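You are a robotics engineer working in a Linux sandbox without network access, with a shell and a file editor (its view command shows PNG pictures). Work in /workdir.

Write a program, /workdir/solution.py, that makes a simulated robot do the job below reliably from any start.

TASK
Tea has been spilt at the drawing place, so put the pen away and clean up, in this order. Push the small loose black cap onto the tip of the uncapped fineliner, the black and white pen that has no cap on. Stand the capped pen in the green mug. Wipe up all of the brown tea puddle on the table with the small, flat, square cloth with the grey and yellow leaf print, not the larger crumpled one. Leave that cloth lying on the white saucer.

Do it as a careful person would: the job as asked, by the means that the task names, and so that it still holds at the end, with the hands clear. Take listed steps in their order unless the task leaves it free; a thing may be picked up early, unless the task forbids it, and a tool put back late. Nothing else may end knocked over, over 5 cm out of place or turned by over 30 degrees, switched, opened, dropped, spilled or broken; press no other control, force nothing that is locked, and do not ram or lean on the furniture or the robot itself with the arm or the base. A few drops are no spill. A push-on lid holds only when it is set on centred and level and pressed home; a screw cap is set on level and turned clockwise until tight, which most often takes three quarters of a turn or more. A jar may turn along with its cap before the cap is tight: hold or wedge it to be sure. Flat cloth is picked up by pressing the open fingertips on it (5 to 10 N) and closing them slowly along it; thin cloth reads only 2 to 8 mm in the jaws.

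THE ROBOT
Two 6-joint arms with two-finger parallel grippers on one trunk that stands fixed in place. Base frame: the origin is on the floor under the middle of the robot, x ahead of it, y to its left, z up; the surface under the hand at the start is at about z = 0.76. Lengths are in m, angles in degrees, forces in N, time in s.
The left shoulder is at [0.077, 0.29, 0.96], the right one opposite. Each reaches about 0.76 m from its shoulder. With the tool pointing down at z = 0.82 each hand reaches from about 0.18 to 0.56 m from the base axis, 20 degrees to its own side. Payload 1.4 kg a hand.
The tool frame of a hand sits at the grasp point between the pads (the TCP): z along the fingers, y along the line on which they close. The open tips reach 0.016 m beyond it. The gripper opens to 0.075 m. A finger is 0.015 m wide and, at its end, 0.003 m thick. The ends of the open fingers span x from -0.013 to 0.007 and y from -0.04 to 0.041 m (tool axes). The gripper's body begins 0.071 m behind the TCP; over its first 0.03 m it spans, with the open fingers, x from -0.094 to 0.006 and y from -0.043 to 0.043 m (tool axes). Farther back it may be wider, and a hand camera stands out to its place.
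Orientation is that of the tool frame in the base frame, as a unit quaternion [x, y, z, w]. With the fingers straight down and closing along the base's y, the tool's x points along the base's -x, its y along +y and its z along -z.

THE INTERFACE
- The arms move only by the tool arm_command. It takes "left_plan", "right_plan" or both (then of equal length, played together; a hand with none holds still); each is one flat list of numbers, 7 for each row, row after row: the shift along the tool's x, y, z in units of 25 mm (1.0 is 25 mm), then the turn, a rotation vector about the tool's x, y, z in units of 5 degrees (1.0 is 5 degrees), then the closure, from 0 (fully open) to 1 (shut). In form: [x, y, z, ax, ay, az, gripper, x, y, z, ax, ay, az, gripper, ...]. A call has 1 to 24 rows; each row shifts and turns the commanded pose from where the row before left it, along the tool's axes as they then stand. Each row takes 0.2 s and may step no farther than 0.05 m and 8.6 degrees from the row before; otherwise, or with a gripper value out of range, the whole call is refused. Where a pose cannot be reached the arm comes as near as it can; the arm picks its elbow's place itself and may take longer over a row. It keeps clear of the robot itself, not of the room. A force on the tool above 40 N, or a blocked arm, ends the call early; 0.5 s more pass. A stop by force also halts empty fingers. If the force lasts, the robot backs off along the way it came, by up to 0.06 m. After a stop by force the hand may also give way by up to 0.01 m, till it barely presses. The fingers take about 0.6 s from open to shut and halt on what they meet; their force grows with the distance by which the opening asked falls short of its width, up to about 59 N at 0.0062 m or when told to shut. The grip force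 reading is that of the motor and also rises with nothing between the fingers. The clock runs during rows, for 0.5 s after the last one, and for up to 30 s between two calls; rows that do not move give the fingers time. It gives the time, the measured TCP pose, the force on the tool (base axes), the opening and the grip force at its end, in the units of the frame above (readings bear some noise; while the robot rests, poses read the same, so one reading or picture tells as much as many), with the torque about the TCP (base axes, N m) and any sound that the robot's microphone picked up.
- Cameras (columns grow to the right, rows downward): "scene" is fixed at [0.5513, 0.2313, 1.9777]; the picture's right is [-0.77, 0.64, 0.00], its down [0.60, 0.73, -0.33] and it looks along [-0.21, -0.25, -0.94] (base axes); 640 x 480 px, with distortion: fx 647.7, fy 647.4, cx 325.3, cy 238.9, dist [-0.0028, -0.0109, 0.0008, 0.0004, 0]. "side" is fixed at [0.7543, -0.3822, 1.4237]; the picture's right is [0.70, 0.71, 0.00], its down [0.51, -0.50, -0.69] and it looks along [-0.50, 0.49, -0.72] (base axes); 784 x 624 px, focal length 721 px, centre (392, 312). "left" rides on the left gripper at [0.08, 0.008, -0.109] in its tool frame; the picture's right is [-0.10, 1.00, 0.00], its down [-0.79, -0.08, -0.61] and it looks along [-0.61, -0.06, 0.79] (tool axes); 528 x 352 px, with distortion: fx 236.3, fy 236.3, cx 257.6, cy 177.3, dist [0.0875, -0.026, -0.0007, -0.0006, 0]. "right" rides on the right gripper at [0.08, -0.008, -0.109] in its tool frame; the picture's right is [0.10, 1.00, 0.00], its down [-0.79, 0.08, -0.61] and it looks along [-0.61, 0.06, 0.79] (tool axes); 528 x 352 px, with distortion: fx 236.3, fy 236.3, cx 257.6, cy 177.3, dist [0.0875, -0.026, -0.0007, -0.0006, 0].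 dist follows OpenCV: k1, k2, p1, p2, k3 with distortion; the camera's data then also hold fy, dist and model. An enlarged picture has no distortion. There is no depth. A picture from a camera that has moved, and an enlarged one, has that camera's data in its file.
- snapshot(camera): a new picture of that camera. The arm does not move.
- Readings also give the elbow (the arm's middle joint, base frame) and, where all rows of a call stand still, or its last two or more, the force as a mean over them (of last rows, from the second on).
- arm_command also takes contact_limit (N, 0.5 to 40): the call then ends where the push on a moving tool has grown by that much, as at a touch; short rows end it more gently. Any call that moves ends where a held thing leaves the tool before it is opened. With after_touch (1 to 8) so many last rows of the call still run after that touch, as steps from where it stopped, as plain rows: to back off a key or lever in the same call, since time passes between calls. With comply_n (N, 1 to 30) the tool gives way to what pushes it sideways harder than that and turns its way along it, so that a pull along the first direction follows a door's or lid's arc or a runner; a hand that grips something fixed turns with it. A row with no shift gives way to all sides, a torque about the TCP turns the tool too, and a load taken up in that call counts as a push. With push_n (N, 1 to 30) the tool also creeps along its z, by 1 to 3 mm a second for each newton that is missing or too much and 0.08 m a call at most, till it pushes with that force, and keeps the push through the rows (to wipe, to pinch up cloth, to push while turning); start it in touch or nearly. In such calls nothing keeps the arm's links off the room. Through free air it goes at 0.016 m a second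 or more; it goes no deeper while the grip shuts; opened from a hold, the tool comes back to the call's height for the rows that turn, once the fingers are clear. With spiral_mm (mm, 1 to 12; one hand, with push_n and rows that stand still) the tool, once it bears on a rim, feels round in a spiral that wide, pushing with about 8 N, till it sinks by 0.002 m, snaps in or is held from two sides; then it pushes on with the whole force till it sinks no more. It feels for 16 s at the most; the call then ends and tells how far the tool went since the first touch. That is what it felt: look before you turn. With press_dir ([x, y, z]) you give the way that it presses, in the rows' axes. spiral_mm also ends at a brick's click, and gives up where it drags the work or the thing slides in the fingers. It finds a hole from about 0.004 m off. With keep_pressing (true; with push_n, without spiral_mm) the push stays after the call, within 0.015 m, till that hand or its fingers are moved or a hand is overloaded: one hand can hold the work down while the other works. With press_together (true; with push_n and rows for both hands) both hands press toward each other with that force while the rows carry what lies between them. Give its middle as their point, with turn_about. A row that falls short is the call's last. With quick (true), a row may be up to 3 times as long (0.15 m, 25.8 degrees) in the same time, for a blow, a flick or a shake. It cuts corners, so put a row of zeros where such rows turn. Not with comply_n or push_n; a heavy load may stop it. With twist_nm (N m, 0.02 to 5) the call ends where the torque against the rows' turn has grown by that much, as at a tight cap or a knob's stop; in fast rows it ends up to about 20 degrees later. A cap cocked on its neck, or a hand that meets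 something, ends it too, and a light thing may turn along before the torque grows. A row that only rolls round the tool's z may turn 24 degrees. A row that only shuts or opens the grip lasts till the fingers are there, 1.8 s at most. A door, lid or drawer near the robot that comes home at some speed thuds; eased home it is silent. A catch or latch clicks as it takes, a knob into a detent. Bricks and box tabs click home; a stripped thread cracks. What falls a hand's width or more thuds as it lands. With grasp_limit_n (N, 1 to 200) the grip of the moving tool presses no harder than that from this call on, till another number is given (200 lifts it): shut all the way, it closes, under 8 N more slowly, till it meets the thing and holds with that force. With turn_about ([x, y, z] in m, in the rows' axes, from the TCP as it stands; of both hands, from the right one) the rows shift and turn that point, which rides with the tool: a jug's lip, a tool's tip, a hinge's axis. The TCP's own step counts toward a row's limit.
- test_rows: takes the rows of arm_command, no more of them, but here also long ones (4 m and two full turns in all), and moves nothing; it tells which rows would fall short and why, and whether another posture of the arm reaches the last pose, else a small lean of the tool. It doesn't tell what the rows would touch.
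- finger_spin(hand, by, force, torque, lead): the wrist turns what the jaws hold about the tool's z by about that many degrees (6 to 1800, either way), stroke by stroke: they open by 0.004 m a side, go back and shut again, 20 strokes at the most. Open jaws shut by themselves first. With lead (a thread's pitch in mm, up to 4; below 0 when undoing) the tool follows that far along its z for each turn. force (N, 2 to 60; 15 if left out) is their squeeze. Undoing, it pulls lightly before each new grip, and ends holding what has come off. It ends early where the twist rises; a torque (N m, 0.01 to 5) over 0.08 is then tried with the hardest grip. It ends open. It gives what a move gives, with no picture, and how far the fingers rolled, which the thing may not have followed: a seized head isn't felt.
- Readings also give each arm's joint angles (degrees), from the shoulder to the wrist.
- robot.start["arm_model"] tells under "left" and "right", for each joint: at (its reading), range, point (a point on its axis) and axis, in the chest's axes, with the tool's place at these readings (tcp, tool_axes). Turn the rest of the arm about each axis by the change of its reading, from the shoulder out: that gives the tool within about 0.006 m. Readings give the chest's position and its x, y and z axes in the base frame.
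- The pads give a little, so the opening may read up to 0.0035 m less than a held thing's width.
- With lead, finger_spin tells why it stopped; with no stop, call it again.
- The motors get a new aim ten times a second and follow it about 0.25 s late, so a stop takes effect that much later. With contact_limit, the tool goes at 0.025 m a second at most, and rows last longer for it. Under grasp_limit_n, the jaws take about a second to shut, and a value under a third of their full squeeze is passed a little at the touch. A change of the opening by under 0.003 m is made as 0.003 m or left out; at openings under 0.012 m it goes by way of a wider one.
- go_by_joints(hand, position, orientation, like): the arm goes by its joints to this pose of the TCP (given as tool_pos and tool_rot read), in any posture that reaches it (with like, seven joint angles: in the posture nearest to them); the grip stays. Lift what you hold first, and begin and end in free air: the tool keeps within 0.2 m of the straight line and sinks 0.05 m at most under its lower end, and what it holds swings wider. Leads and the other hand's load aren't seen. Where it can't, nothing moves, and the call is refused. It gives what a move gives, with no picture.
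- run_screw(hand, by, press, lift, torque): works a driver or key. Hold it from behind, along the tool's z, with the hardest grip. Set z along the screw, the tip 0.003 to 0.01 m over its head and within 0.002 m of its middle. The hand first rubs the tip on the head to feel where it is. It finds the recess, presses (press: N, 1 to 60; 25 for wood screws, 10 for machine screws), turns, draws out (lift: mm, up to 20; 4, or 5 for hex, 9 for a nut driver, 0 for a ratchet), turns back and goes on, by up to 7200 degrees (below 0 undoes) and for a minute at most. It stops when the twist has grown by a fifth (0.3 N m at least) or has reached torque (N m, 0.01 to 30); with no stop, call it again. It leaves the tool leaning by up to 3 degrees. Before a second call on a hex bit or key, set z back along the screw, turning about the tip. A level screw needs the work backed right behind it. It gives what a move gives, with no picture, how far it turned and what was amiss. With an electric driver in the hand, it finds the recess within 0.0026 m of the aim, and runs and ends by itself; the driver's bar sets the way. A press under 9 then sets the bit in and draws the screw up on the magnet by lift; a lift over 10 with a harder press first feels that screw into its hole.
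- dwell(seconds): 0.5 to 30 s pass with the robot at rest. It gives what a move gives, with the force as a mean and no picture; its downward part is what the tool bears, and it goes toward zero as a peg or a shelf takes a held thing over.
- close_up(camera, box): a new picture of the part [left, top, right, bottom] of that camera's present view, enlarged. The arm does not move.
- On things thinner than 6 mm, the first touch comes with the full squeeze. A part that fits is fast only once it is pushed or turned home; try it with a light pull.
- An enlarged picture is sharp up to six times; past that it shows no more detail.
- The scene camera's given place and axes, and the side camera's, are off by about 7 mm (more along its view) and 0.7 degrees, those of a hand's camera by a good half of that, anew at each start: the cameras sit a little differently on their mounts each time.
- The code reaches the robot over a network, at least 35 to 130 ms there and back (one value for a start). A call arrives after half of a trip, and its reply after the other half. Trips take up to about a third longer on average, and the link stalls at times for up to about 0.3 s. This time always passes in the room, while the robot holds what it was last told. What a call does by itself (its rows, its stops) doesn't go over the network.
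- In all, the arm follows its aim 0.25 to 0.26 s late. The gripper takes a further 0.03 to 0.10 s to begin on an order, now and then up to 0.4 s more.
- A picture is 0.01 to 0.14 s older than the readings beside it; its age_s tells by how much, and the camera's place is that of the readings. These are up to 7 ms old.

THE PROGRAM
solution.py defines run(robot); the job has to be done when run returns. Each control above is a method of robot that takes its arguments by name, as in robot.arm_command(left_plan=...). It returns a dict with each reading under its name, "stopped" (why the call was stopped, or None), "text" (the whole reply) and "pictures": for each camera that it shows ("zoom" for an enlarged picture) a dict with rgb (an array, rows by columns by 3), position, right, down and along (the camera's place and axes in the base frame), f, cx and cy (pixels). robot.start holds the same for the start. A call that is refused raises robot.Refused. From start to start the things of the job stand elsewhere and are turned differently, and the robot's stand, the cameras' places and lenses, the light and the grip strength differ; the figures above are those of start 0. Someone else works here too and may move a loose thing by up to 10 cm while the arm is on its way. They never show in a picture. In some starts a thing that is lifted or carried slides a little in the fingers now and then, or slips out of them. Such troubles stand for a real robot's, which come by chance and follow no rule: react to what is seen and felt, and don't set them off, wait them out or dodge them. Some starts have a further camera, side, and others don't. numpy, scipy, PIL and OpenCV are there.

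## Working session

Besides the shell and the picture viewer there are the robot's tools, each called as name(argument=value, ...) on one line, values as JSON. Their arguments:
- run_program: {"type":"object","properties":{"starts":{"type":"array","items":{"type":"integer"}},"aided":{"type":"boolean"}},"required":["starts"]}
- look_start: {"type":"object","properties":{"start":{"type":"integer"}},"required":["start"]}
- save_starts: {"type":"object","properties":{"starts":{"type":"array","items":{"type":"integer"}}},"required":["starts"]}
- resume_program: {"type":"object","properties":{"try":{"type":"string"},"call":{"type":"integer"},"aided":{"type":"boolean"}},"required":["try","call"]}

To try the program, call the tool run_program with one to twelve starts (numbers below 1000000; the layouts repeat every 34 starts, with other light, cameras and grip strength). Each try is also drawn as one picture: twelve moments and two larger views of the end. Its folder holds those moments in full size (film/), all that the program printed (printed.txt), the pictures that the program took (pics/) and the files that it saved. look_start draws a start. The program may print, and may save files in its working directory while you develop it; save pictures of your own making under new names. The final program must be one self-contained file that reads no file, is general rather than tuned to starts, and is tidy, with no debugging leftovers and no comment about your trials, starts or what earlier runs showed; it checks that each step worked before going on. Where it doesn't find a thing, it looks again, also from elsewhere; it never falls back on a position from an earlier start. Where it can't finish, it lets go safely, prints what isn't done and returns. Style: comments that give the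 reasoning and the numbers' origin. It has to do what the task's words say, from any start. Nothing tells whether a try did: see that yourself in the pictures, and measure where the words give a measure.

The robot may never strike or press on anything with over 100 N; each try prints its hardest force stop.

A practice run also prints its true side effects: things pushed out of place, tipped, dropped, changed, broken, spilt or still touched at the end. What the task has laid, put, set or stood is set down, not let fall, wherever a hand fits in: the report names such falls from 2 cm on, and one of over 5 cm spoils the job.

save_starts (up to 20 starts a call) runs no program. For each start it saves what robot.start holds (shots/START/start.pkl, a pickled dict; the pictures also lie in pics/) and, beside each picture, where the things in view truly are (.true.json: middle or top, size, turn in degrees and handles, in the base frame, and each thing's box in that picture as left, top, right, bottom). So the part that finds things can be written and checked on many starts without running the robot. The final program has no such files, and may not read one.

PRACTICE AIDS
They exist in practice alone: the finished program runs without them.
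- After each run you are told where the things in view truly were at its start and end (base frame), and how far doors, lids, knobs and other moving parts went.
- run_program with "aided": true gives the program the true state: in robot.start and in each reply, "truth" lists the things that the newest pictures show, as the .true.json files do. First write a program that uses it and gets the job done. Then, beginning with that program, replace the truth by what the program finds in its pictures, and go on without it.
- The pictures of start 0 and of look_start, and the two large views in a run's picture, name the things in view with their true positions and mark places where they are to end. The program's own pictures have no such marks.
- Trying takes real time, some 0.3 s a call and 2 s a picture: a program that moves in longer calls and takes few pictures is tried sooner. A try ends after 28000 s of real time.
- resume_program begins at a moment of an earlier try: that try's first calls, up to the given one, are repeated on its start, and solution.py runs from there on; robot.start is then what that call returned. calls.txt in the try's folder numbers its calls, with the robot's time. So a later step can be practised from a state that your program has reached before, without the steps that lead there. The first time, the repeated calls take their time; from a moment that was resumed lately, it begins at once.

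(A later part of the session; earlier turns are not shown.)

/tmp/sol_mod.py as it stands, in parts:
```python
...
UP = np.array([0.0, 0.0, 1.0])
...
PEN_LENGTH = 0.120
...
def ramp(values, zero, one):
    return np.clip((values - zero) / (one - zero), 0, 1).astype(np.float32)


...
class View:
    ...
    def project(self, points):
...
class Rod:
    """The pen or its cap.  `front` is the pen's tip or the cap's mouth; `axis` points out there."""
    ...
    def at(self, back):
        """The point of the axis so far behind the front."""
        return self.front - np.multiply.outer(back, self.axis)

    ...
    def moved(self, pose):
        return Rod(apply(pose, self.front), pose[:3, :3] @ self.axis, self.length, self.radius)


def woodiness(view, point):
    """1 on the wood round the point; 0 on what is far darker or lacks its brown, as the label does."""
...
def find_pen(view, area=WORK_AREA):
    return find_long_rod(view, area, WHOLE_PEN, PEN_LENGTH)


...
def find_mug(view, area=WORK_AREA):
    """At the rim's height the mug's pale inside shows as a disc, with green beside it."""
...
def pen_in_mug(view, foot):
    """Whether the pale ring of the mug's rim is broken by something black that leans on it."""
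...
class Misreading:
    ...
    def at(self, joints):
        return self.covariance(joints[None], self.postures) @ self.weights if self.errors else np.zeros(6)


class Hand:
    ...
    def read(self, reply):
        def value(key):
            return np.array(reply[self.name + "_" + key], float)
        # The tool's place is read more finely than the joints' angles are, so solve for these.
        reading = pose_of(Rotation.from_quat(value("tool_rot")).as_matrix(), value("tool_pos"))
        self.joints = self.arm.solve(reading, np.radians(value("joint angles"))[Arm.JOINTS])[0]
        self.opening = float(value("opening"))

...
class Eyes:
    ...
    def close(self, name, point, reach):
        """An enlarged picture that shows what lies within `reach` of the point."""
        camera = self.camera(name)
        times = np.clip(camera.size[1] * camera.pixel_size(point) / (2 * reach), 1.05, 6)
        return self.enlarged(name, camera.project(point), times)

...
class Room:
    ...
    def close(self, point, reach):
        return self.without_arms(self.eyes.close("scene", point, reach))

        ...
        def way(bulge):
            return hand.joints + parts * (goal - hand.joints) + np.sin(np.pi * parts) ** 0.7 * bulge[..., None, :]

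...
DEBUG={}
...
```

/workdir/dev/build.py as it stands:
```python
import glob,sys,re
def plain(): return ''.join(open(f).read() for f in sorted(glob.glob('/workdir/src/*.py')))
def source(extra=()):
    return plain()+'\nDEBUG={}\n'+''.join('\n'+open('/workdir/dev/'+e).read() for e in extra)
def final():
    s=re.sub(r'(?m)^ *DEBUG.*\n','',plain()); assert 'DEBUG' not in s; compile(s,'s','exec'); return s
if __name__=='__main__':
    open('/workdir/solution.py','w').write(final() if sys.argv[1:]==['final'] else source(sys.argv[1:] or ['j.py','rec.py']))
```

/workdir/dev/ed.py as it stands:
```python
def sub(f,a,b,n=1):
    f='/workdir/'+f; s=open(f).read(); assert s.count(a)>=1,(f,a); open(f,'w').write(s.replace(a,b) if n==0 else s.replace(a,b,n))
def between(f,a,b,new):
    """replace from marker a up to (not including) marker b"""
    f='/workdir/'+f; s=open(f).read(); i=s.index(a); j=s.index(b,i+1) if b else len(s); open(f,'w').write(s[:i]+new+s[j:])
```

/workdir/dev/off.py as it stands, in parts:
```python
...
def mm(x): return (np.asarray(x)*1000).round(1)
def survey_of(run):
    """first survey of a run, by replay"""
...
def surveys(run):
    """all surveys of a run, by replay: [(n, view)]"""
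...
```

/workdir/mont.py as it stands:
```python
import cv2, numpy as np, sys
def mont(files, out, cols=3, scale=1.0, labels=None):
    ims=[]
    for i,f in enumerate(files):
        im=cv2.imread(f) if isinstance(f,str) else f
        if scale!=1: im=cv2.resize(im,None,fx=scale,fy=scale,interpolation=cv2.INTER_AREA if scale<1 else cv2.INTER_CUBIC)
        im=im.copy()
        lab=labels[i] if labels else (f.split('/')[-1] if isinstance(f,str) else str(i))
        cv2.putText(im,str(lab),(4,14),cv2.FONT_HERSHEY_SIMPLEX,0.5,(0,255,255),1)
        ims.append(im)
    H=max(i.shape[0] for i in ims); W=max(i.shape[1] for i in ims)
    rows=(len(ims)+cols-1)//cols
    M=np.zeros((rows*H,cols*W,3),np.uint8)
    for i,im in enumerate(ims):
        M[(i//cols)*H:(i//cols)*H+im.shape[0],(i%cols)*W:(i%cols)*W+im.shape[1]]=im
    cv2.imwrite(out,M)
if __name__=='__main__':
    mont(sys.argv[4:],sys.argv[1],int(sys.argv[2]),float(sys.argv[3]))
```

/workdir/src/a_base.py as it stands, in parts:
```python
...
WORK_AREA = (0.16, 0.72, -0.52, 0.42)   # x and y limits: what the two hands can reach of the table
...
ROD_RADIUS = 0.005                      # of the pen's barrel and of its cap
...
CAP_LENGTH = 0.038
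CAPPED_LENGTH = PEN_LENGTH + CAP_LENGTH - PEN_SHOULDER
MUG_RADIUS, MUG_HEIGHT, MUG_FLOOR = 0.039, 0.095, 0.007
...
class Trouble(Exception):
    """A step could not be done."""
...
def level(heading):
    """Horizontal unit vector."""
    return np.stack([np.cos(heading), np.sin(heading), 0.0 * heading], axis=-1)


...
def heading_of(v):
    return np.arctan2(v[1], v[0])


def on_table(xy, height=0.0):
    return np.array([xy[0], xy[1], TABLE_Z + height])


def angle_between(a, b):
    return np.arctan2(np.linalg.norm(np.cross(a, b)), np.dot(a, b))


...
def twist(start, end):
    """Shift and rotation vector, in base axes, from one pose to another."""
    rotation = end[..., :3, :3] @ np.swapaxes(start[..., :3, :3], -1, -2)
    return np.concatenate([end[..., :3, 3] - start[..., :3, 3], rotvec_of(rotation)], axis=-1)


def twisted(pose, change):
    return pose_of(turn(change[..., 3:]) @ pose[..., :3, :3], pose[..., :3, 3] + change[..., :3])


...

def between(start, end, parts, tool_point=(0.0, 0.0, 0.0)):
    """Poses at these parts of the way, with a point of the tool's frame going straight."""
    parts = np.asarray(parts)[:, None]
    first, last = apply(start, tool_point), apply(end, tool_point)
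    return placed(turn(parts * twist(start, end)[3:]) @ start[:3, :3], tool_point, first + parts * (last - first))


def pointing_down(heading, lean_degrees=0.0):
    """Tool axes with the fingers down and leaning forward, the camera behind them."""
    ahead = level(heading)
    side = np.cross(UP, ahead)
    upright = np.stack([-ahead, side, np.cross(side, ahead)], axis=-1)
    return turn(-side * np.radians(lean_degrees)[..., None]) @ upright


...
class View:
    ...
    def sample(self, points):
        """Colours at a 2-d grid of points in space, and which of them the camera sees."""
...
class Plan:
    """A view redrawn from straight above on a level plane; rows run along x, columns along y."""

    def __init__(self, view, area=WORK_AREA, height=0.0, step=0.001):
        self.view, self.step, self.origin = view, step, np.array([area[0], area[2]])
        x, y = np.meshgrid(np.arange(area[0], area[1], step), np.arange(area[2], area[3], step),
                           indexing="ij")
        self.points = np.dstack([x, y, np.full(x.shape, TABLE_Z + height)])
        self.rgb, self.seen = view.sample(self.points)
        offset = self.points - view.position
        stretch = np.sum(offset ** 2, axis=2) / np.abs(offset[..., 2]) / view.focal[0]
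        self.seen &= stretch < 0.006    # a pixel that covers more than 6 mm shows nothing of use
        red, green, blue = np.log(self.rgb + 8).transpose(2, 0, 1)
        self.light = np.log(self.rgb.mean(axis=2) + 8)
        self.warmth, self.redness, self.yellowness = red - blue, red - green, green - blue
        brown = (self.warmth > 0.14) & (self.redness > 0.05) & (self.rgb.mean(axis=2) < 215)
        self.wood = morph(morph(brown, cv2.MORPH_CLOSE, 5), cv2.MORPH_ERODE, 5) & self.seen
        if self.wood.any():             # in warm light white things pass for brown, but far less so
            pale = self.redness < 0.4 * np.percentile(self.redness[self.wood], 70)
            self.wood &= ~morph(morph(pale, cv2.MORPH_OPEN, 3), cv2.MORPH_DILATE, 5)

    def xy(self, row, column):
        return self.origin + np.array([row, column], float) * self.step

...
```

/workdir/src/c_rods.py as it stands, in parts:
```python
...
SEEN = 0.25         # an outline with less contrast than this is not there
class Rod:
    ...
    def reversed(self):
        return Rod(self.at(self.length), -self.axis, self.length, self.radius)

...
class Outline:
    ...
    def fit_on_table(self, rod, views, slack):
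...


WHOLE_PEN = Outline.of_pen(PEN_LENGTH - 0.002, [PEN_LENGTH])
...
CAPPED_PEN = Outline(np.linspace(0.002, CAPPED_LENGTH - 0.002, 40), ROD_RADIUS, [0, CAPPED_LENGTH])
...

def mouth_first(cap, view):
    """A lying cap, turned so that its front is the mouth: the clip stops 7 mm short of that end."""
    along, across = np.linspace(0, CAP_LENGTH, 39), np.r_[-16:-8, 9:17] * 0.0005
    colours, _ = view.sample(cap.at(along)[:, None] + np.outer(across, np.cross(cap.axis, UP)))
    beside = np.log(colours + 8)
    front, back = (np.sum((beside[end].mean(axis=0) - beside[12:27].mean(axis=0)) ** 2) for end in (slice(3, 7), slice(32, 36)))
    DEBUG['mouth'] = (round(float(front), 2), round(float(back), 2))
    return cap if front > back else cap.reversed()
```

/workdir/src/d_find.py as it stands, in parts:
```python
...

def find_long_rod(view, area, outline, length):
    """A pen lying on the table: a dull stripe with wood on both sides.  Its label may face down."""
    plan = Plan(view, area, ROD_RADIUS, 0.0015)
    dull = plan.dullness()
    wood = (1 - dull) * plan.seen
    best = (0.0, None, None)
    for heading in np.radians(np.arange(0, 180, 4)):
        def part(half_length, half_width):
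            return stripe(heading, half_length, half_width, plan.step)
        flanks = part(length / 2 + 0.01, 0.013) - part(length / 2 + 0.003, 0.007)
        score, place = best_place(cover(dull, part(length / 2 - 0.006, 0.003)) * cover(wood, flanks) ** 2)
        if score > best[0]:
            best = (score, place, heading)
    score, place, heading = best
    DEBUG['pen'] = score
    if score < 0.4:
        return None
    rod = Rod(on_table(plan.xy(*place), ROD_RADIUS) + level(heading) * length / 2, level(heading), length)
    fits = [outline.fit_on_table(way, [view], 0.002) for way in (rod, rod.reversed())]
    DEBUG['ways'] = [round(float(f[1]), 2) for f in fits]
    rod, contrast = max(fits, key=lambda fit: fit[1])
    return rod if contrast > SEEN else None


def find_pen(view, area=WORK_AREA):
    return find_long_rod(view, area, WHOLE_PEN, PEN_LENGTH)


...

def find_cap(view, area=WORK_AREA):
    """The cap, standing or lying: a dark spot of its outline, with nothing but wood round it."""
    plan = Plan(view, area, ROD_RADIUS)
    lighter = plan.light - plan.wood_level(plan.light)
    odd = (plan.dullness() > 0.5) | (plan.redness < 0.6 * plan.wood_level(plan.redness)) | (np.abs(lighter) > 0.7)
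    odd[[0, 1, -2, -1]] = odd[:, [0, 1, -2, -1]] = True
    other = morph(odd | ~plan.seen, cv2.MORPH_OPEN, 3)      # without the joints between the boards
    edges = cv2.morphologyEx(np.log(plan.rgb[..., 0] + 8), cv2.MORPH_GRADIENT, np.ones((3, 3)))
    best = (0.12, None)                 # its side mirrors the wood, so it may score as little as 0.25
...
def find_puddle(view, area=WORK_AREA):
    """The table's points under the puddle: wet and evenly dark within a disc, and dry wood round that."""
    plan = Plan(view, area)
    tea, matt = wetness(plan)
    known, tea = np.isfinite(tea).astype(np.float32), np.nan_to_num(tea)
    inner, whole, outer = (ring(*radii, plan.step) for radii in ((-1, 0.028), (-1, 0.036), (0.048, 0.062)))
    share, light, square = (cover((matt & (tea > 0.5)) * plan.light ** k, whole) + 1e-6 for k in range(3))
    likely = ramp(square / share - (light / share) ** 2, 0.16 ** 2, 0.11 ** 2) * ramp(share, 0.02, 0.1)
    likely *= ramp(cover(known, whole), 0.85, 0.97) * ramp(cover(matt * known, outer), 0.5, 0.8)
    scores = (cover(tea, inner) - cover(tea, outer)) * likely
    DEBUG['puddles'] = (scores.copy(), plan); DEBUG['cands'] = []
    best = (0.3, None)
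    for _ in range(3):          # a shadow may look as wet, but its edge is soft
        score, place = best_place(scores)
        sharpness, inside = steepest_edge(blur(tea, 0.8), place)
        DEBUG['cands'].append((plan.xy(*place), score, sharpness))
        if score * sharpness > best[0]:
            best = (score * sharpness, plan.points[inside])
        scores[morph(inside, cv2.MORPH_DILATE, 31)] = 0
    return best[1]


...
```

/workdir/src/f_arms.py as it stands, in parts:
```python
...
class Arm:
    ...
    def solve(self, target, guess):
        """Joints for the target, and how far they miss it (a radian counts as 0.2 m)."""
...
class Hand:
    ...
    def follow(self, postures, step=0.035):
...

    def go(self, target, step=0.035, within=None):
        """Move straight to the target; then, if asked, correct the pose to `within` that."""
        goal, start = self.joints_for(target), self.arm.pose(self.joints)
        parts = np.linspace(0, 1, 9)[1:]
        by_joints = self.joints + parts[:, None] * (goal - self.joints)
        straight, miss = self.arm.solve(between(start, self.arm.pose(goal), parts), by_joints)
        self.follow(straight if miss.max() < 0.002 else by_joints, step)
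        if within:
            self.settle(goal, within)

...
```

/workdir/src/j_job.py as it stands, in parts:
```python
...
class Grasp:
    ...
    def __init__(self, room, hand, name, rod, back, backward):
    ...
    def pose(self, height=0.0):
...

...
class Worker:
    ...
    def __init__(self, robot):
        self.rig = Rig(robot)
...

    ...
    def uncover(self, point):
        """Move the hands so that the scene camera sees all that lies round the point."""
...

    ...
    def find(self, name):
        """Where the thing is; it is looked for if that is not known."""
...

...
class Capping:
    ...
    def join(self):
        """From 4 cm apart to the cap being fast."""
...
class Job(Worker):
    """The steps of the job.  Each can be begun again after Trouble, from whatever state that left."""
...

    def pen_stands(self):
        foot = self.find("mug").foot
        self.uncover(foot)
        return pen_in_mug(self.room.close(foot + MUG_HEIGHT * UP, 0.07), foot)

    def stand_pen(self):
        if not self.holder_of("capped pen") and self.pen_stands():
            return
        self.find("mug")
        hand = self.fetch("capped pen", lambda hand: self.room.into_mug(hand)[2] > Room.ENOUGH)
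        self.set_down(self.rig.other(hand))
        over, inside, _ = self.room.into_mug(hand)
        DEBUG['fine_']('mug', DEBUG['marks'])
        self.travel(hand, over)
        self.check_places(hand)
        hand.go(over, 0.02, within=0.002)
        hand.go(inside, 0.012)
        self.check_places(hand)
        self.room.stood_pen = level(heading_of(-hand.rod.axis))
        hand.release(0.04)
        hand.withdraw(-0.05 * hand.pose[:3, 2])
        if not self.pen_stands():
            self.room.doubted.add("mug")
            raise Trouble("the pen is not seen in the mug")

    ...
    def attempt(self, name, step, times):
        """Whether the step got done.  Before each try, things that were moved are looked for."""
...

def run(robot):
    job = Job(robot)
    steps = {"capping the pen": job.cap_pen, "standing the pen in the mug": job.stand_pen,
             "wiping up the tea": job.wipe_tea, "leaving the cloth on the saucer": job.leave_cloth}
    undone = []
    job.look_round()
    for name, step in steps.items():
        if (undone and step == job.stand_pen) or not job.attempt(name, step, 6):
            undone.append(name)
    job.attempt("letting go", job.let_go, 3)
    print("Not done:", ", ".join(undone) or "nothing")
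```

View /workdir/v/a.png

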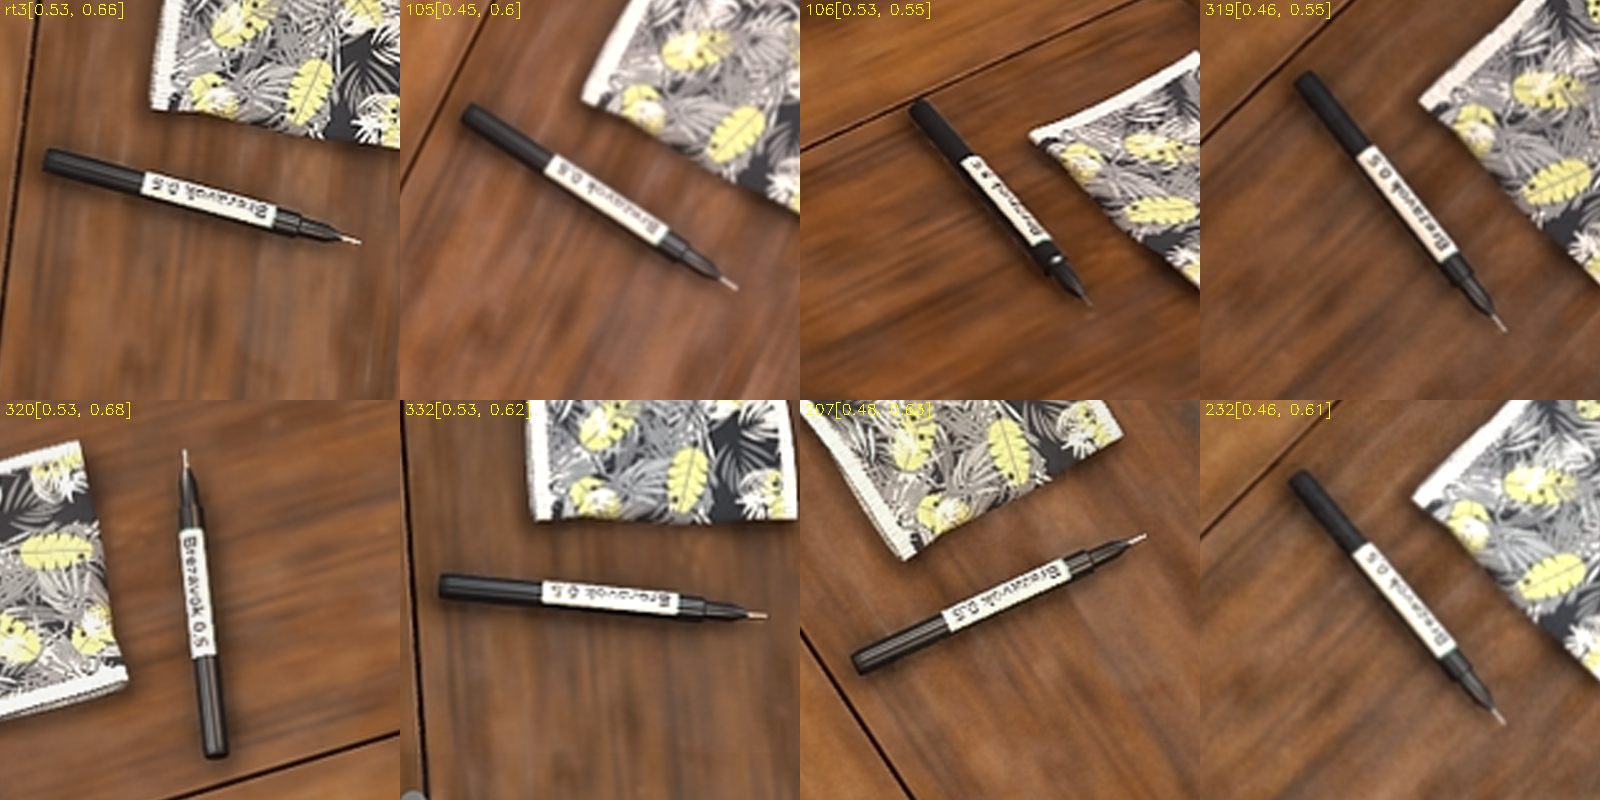

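```bash
cd /workdir && cat > dev/t34.py <<'E'
exec(open('/workdir/dev/off.py').read())
def tapers(pen, view):
    along, across = np.arange(-0.015, PEN_LENGTH + 0.015, 0.001), np.linspace(-0.006, 0.006, 25)
    points = pen.at(along)[:, None] + np.outer(across, np.cross(pen.axis, UP))
    width = (1 - cv2.remap(woodiness(view, pen.middle), view.project(points).astype(np.float32), None, cv2.INTER_LINEAR)).mean(axis=1)
    share = ramp(width / np.median(width), 0.2, 0.95)
    t = share * (1 - share)
    return round(float(t[:45].sum()),1), round(float(t[-45:].sum()),1), width
out=[];W=[]
for run in sorted(r for r in os.listdir('runs') if r[:3] in sys.argv[1:]):
    if not os.path.exists(f'runs/{run}/log.pkl'): continue
    v=survey_of(run); r=find_pen(v); r=Rod(r.at(0.004),r.axis,r.length); a,b,w=tapers(r,v); out.append((a,b)); W.append(w/np.median(w))
print(out); cv2.imwrite('v/a.png',cv2.resize((np.clip(np.array(W),0,1.2)*210).astype(np.uint8),None,fx=6,fy=12,interpolation=0))
E
python3 dev/t34.py 018 020 023 024
```

```text
[(3.1, 0.9), (3.9, 0.9), (3.3, 0.5), (3.2, 1.0), (3.3, 0.9), (3.3, 0.8), (3.5, 0.9), (3.8, 1.0), (3.1, 1.1), (1.7, 0.6), (4.0, 1.0), (3.4, 0.9), (2.9, 0.9), (2.1, 0.7), (3.0, 0.9), (3.4, 1.0), (2.2, 0.9), (3.5, 0.6), (3.4, 0.8), (4.0, 0.9), (3.1, 1.0), (3.4, 1.0), (3.7, 1.0), (3.3, 1.1), (3.5, 0.8), (3.9, 1.0), (2.6, 0.7), (3.2, 1.0), (3.4, 0.9), (3.4, 0.7), (3.5, 0.9), (4.0, 1.1), (3.4, 1.0), (3.7, 0.7), (2.6, 0.8), (3.8, 1.1)]
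```

```bash
cd /workdir && cat > /tmp/e.py <<'E'
exec(open('/workdir/dev/ed.py').read())
between('src/c_rods.py','def mouth_first',None,'''def tip_first(pen, view):
    """A lying pen, turned so that its front is the end that tapers."""
    along, across = np.arange(-0.015, pen.length + 0.015, 0.001), np.linspace(-0.006, 0.006, 25)
    pixels = view.project(pen.at(along)[:, None] + np.outer(across, np.cross(pen.axis, UP)))
    width = 1 - cv2.remap(woodiness(view, pen.middle), pixels.astype(np.float32), None, cv2.INTER_LINEAR).mean(axis=1)
    share = ramp(width / np.median(width), 0.2, 0.95)
    tapering = share * (1 - share)
    return pen if tapering[:45].sum() > tapering[-45:].sum() else pen.reversed()


def mouth_first(cap, view):
    """A lying cap, turned so that its front is the mouth: the clip stops 7 mm short of that end."""
    along, across = np.linspace(0, CAP_LENGTH, 39), np.r_[-16:-8, 9:17] * 0.0005
    colours, _ = view.sample(cap.at(along)[:, None] + np.outer(across, np.cross(cap.axis, UP)))
    beside = np.log(colours + 8)
    front, middle, back = (beside[part].mean(axis=0) for part in (slice(3, 7), slice(12, 27), slice(32, 36)))
    return cap if np.linalg.norm(front - middle) > np.linalg.norm(back - middle) else cap.reversed()
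''')
between('src/d_find.py','''    if score < 0.4:
        return None
    rod = Rod(on_table''','''def find_cap(''','''    if score < 0.65:                    # a pen scores over 0.8; handles and the cloth's hem up to 0.55
        return None
    rod = Rod(on_table(plan.xy(*place), ROD_RADIUS) + level(heading) * length / 2, level(heading), length)
    rod, contrast = outline.fit_on_table(tip_first(rod, view), [view], 0.002)
    DEBUG['ways'] = round(float(contrast), 2)
    return rod if contrast > SEEN else None


def find_pen(view):
    return find_long_rod(view, WHOLE_PEN, PEN_LENGTH)


def find_capped_pen(view):
    return find_long_rod(view, CAPPED_PEN, CAPPED_LENGTH)


''')
sub('src/d_find.py','def find_long_rod(view, area, outline, length)','def find_long_rod(view, outline, length)')
sub('src/d_find.py','(view, area=WORK_AREA)','(view)',0)
sub('src/d_find.py','Plan(view, area)','Plan(view, WORK_AREA)',0)
sub('src/d_find.py','Plan(view, area, ','Plan(view, WORK_AREA, ',0)
sub('src/a_base.py','def __init__(self, view, area=WORK_AREA, height=0.0','def __init__(self, view, area, height=0.0')
between('src/a_base.py','def between(start','def pointing_down','''def between(start, end, parts):
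    """Poses at these parts of the straight way."""
    return twisted(start, np.outer(parts, twist(start, end)))


''')
between('src/j_job.py','def run(robot):',None,'''def run(robot):
    job = Job(robot)
    steps = {"capping the pen": job.cap_pen, "standing the pen in the mug": job.stand_pen,
             "wiping up the tea": job.wipe_tea, "leaving the cloth on the saucer": job.leave_cloth}
    undone = list(steps)
    if job.attempt("looking round", job.look_round, 3):
        for name, step in steps.items():
            ready = step != job.stand_pen or "capping the pen" not in undone
            if ready and job.attempt(name, step, 6):
                undone.remove(name)
        job.attempt("letting go", job.let_go, 3)
        if not undone and not job.attempt("checking that the pen still stands", job.stand_pen, 3):
            undone.append("standing the pen in the mug")
            job.attempt("letting go", job.let_go, 3)
    print("Not done:", ", ".join(undone) or "nothing")
''')
E
python3 /tmp/e.py; grep -n "between(" src/*.py; cat > dev/t32.py <<'E'
exec(open('/workdir/dev/off.py').read())
out=[]
for run in sorted(r for r in os.listdir('runs') if r[:3] in sys.argv[1:]):
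    if not os.path.exists(f'runs/{run}/log.pkl'): continue
    r=find_pen(survey_of(run)); out.append((round(DEBUG['pen'],2),DEBUG['ways'],round(float(np.degrees(heading_of(r.axis))))))
print(sorted(out))
E
python3 dev/t32.py 018 020 023 024
```

```text
src/a_base.py:87:def angle_between(a, b):
src/a_base.py:95:    return np.eye(3) if size < 1e-9 else turn(axis / size * angle_between(a, b))
src/a_base.py:136:def between(start, end, parts):
src/f_arms.py:203:        straight, miss = self.arm.solve(between(start, self.arm.pose(goal), parts), by_joints)
[(0.93, 0.55, -9), (0.94, 0.61, -10), (0.95, 0.64, -9), (0.96, 0.6, -9), (0.96, 0.63, -8), (0.96, 0.73, -9), (0.97, 0.6, -8), (0.97, 0.62, -9), (0.97, 0.67, -9), (0.97, 0.67, -9), (0.97, 0.68, -8), (0.97, 0.71, -9), (0.97, 0.71, -9), (0.97, 0.77, -9), (0.98, 0.55, -9), (0.98, 0.63, -9), (0.98, 0.73, -8), (0.98, 0.74, -9), (0.98, 0.74, -9), (0.98, 0.75, -8), (0.98, 0.76, -9), (0.98, 0.76, -9), (0.98, 0.77, -8), (0.98, 0.83, -9), (0.98, 0.83, -9), (0.99, 0.62, -8), (0.99, 0.66, -9), (0.99, 0.75, -8), (0.99, 0.76, -8), (0.99, 0.77, -9), (0.99, 0.78, -9), (0.99, 0.84, -9), (0.99, 0.85, -9), (0.99, 0.86, -9), (0.99, 0.86, -8), (0.99, 0.89, -9)]
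```

```bash
cd /workdir && cat > /tmp/e.py <<'E'
exec(open('/workdir/dev/ed.py').read())
between('src/a_base.py','def between(start','def pointing_down','')
between('src/f_arms.py','''        parts = np.linspace(0, 1, 9)[1:]
''','''        self.follow(straight if''','''        parts = np.linspace(0, 1, 9)[1:, None]
        by_joints = self.joints + parts * (goal - self.joints)
        straight, miss = self.arm.solve(twisted(start, parts * twist(start, self.arm.pose(goal))), by_joints)
''')
between('src/j_job.py','    def pen_stands(self):','    def stand_pen(self):','''    def pen_stands(self):
        """Whether the pen shows in the mug.  If it does not at first, the mug may have been moved."""
        for _ in range(2):
            foot = self.find("mug").foot
            self.uncover(foot)
            if pen_in_mug(self.room.close(foot + MUG_HEIGHT * UP, 0.07), foot):
                return True
            self.room.doubted.add("mug")
        return False

''')
sub('src/j_job.py','''            self.room.doubted.add("mug")
            raise Trouble("the pen is not seen in the mug")''','''            raise Trouble("the pen is not seen in the mug")''')
E
python3 /tmp/e.py; cat > dev/t35.py <<'E'
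exec(open('/workdir/dev/off.py').read())
for run in sorted(r for r in os.listdir('runs') if r[:3] in sys.argv[1:]):
    S=surveys(run)
    if len(S)<2: continue
    a=find_mug(S[0][1]); s0=DEBUG['mug']; b=find_mug(S[-1][1]); print(run[-3:],'%.2f %.2f'%(s0,DEBUG['mug']),None if b is None else (mm(b.foot-a.foot)[:2],round(np.degrees(angle_between(a.handle,b.handle)))),b and pen_in_mug(S[-1][1],b.foot),DEBUG['in mug'],end=' | ')
E
python3 dev/t35.py 020 023
```

```text
101 0.67 0.59 (array([-2.,  0.]), 4) True 0.25 | 102 0.74 0.60 (array([0., 0.]), 0) True 0.23 | 103 0.86 0.67 (array([0., 1.]), 4) True 0.28 | 104 0.70 0.60 (array([1., 0.]), 0) True 0.22 | 105 0.50 0.52 (array([0., 0.]), 0) False 0.87 | 106 0.71 0.50 (array([1., 0.]), 1) True 0.28 | 107 0.79 0.54 (array([1., 0.]), 1) True 0.25 | 108 0.82 0.68 (array([0., 0.]), 0) True 0.3 | 319 0.58 0.45 (array([1., 0.]), 1) True 0.22 | 320 0.84 0.84 (array([0., 0.]), 0) False 0.88 | 322 0.93 0.63 (array([0., 0.]), 1) True 0.26 | 323 0.90 0.61 (array([0., 0.]), 0) True 0.29 | 324 0.64 0.56 (array([0., 0.]), 0) True 0.23 | 326 0.76 0.61 (array([1., 0.]), 0) True 0.29 | 327 0.75 0.60 (array([2., 1.]), 2) True 0.25 | 329 0.71 0.55 (array([0., 0.]), 0) True 0.25 | 330 0.90 0.67 (array([0., 0.]), 0) True 0.23 | 331 0.59 0.44 (array([2., 1.]), 4) True 0.25 | 332 0.56 0.51 (array([1., 0.]), 0) True 0.26 | 333 0.74 0.57 (array([0., 0.]), 0) True 0.22 | 
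```

```bash
cd /workdir && python3 dev/build.py && python3 dev/dry.py 3 | cut -c1-200
```

```text
3 ['True 5', 'True 2', 'True 8', 'True 1', 'True 0']
```

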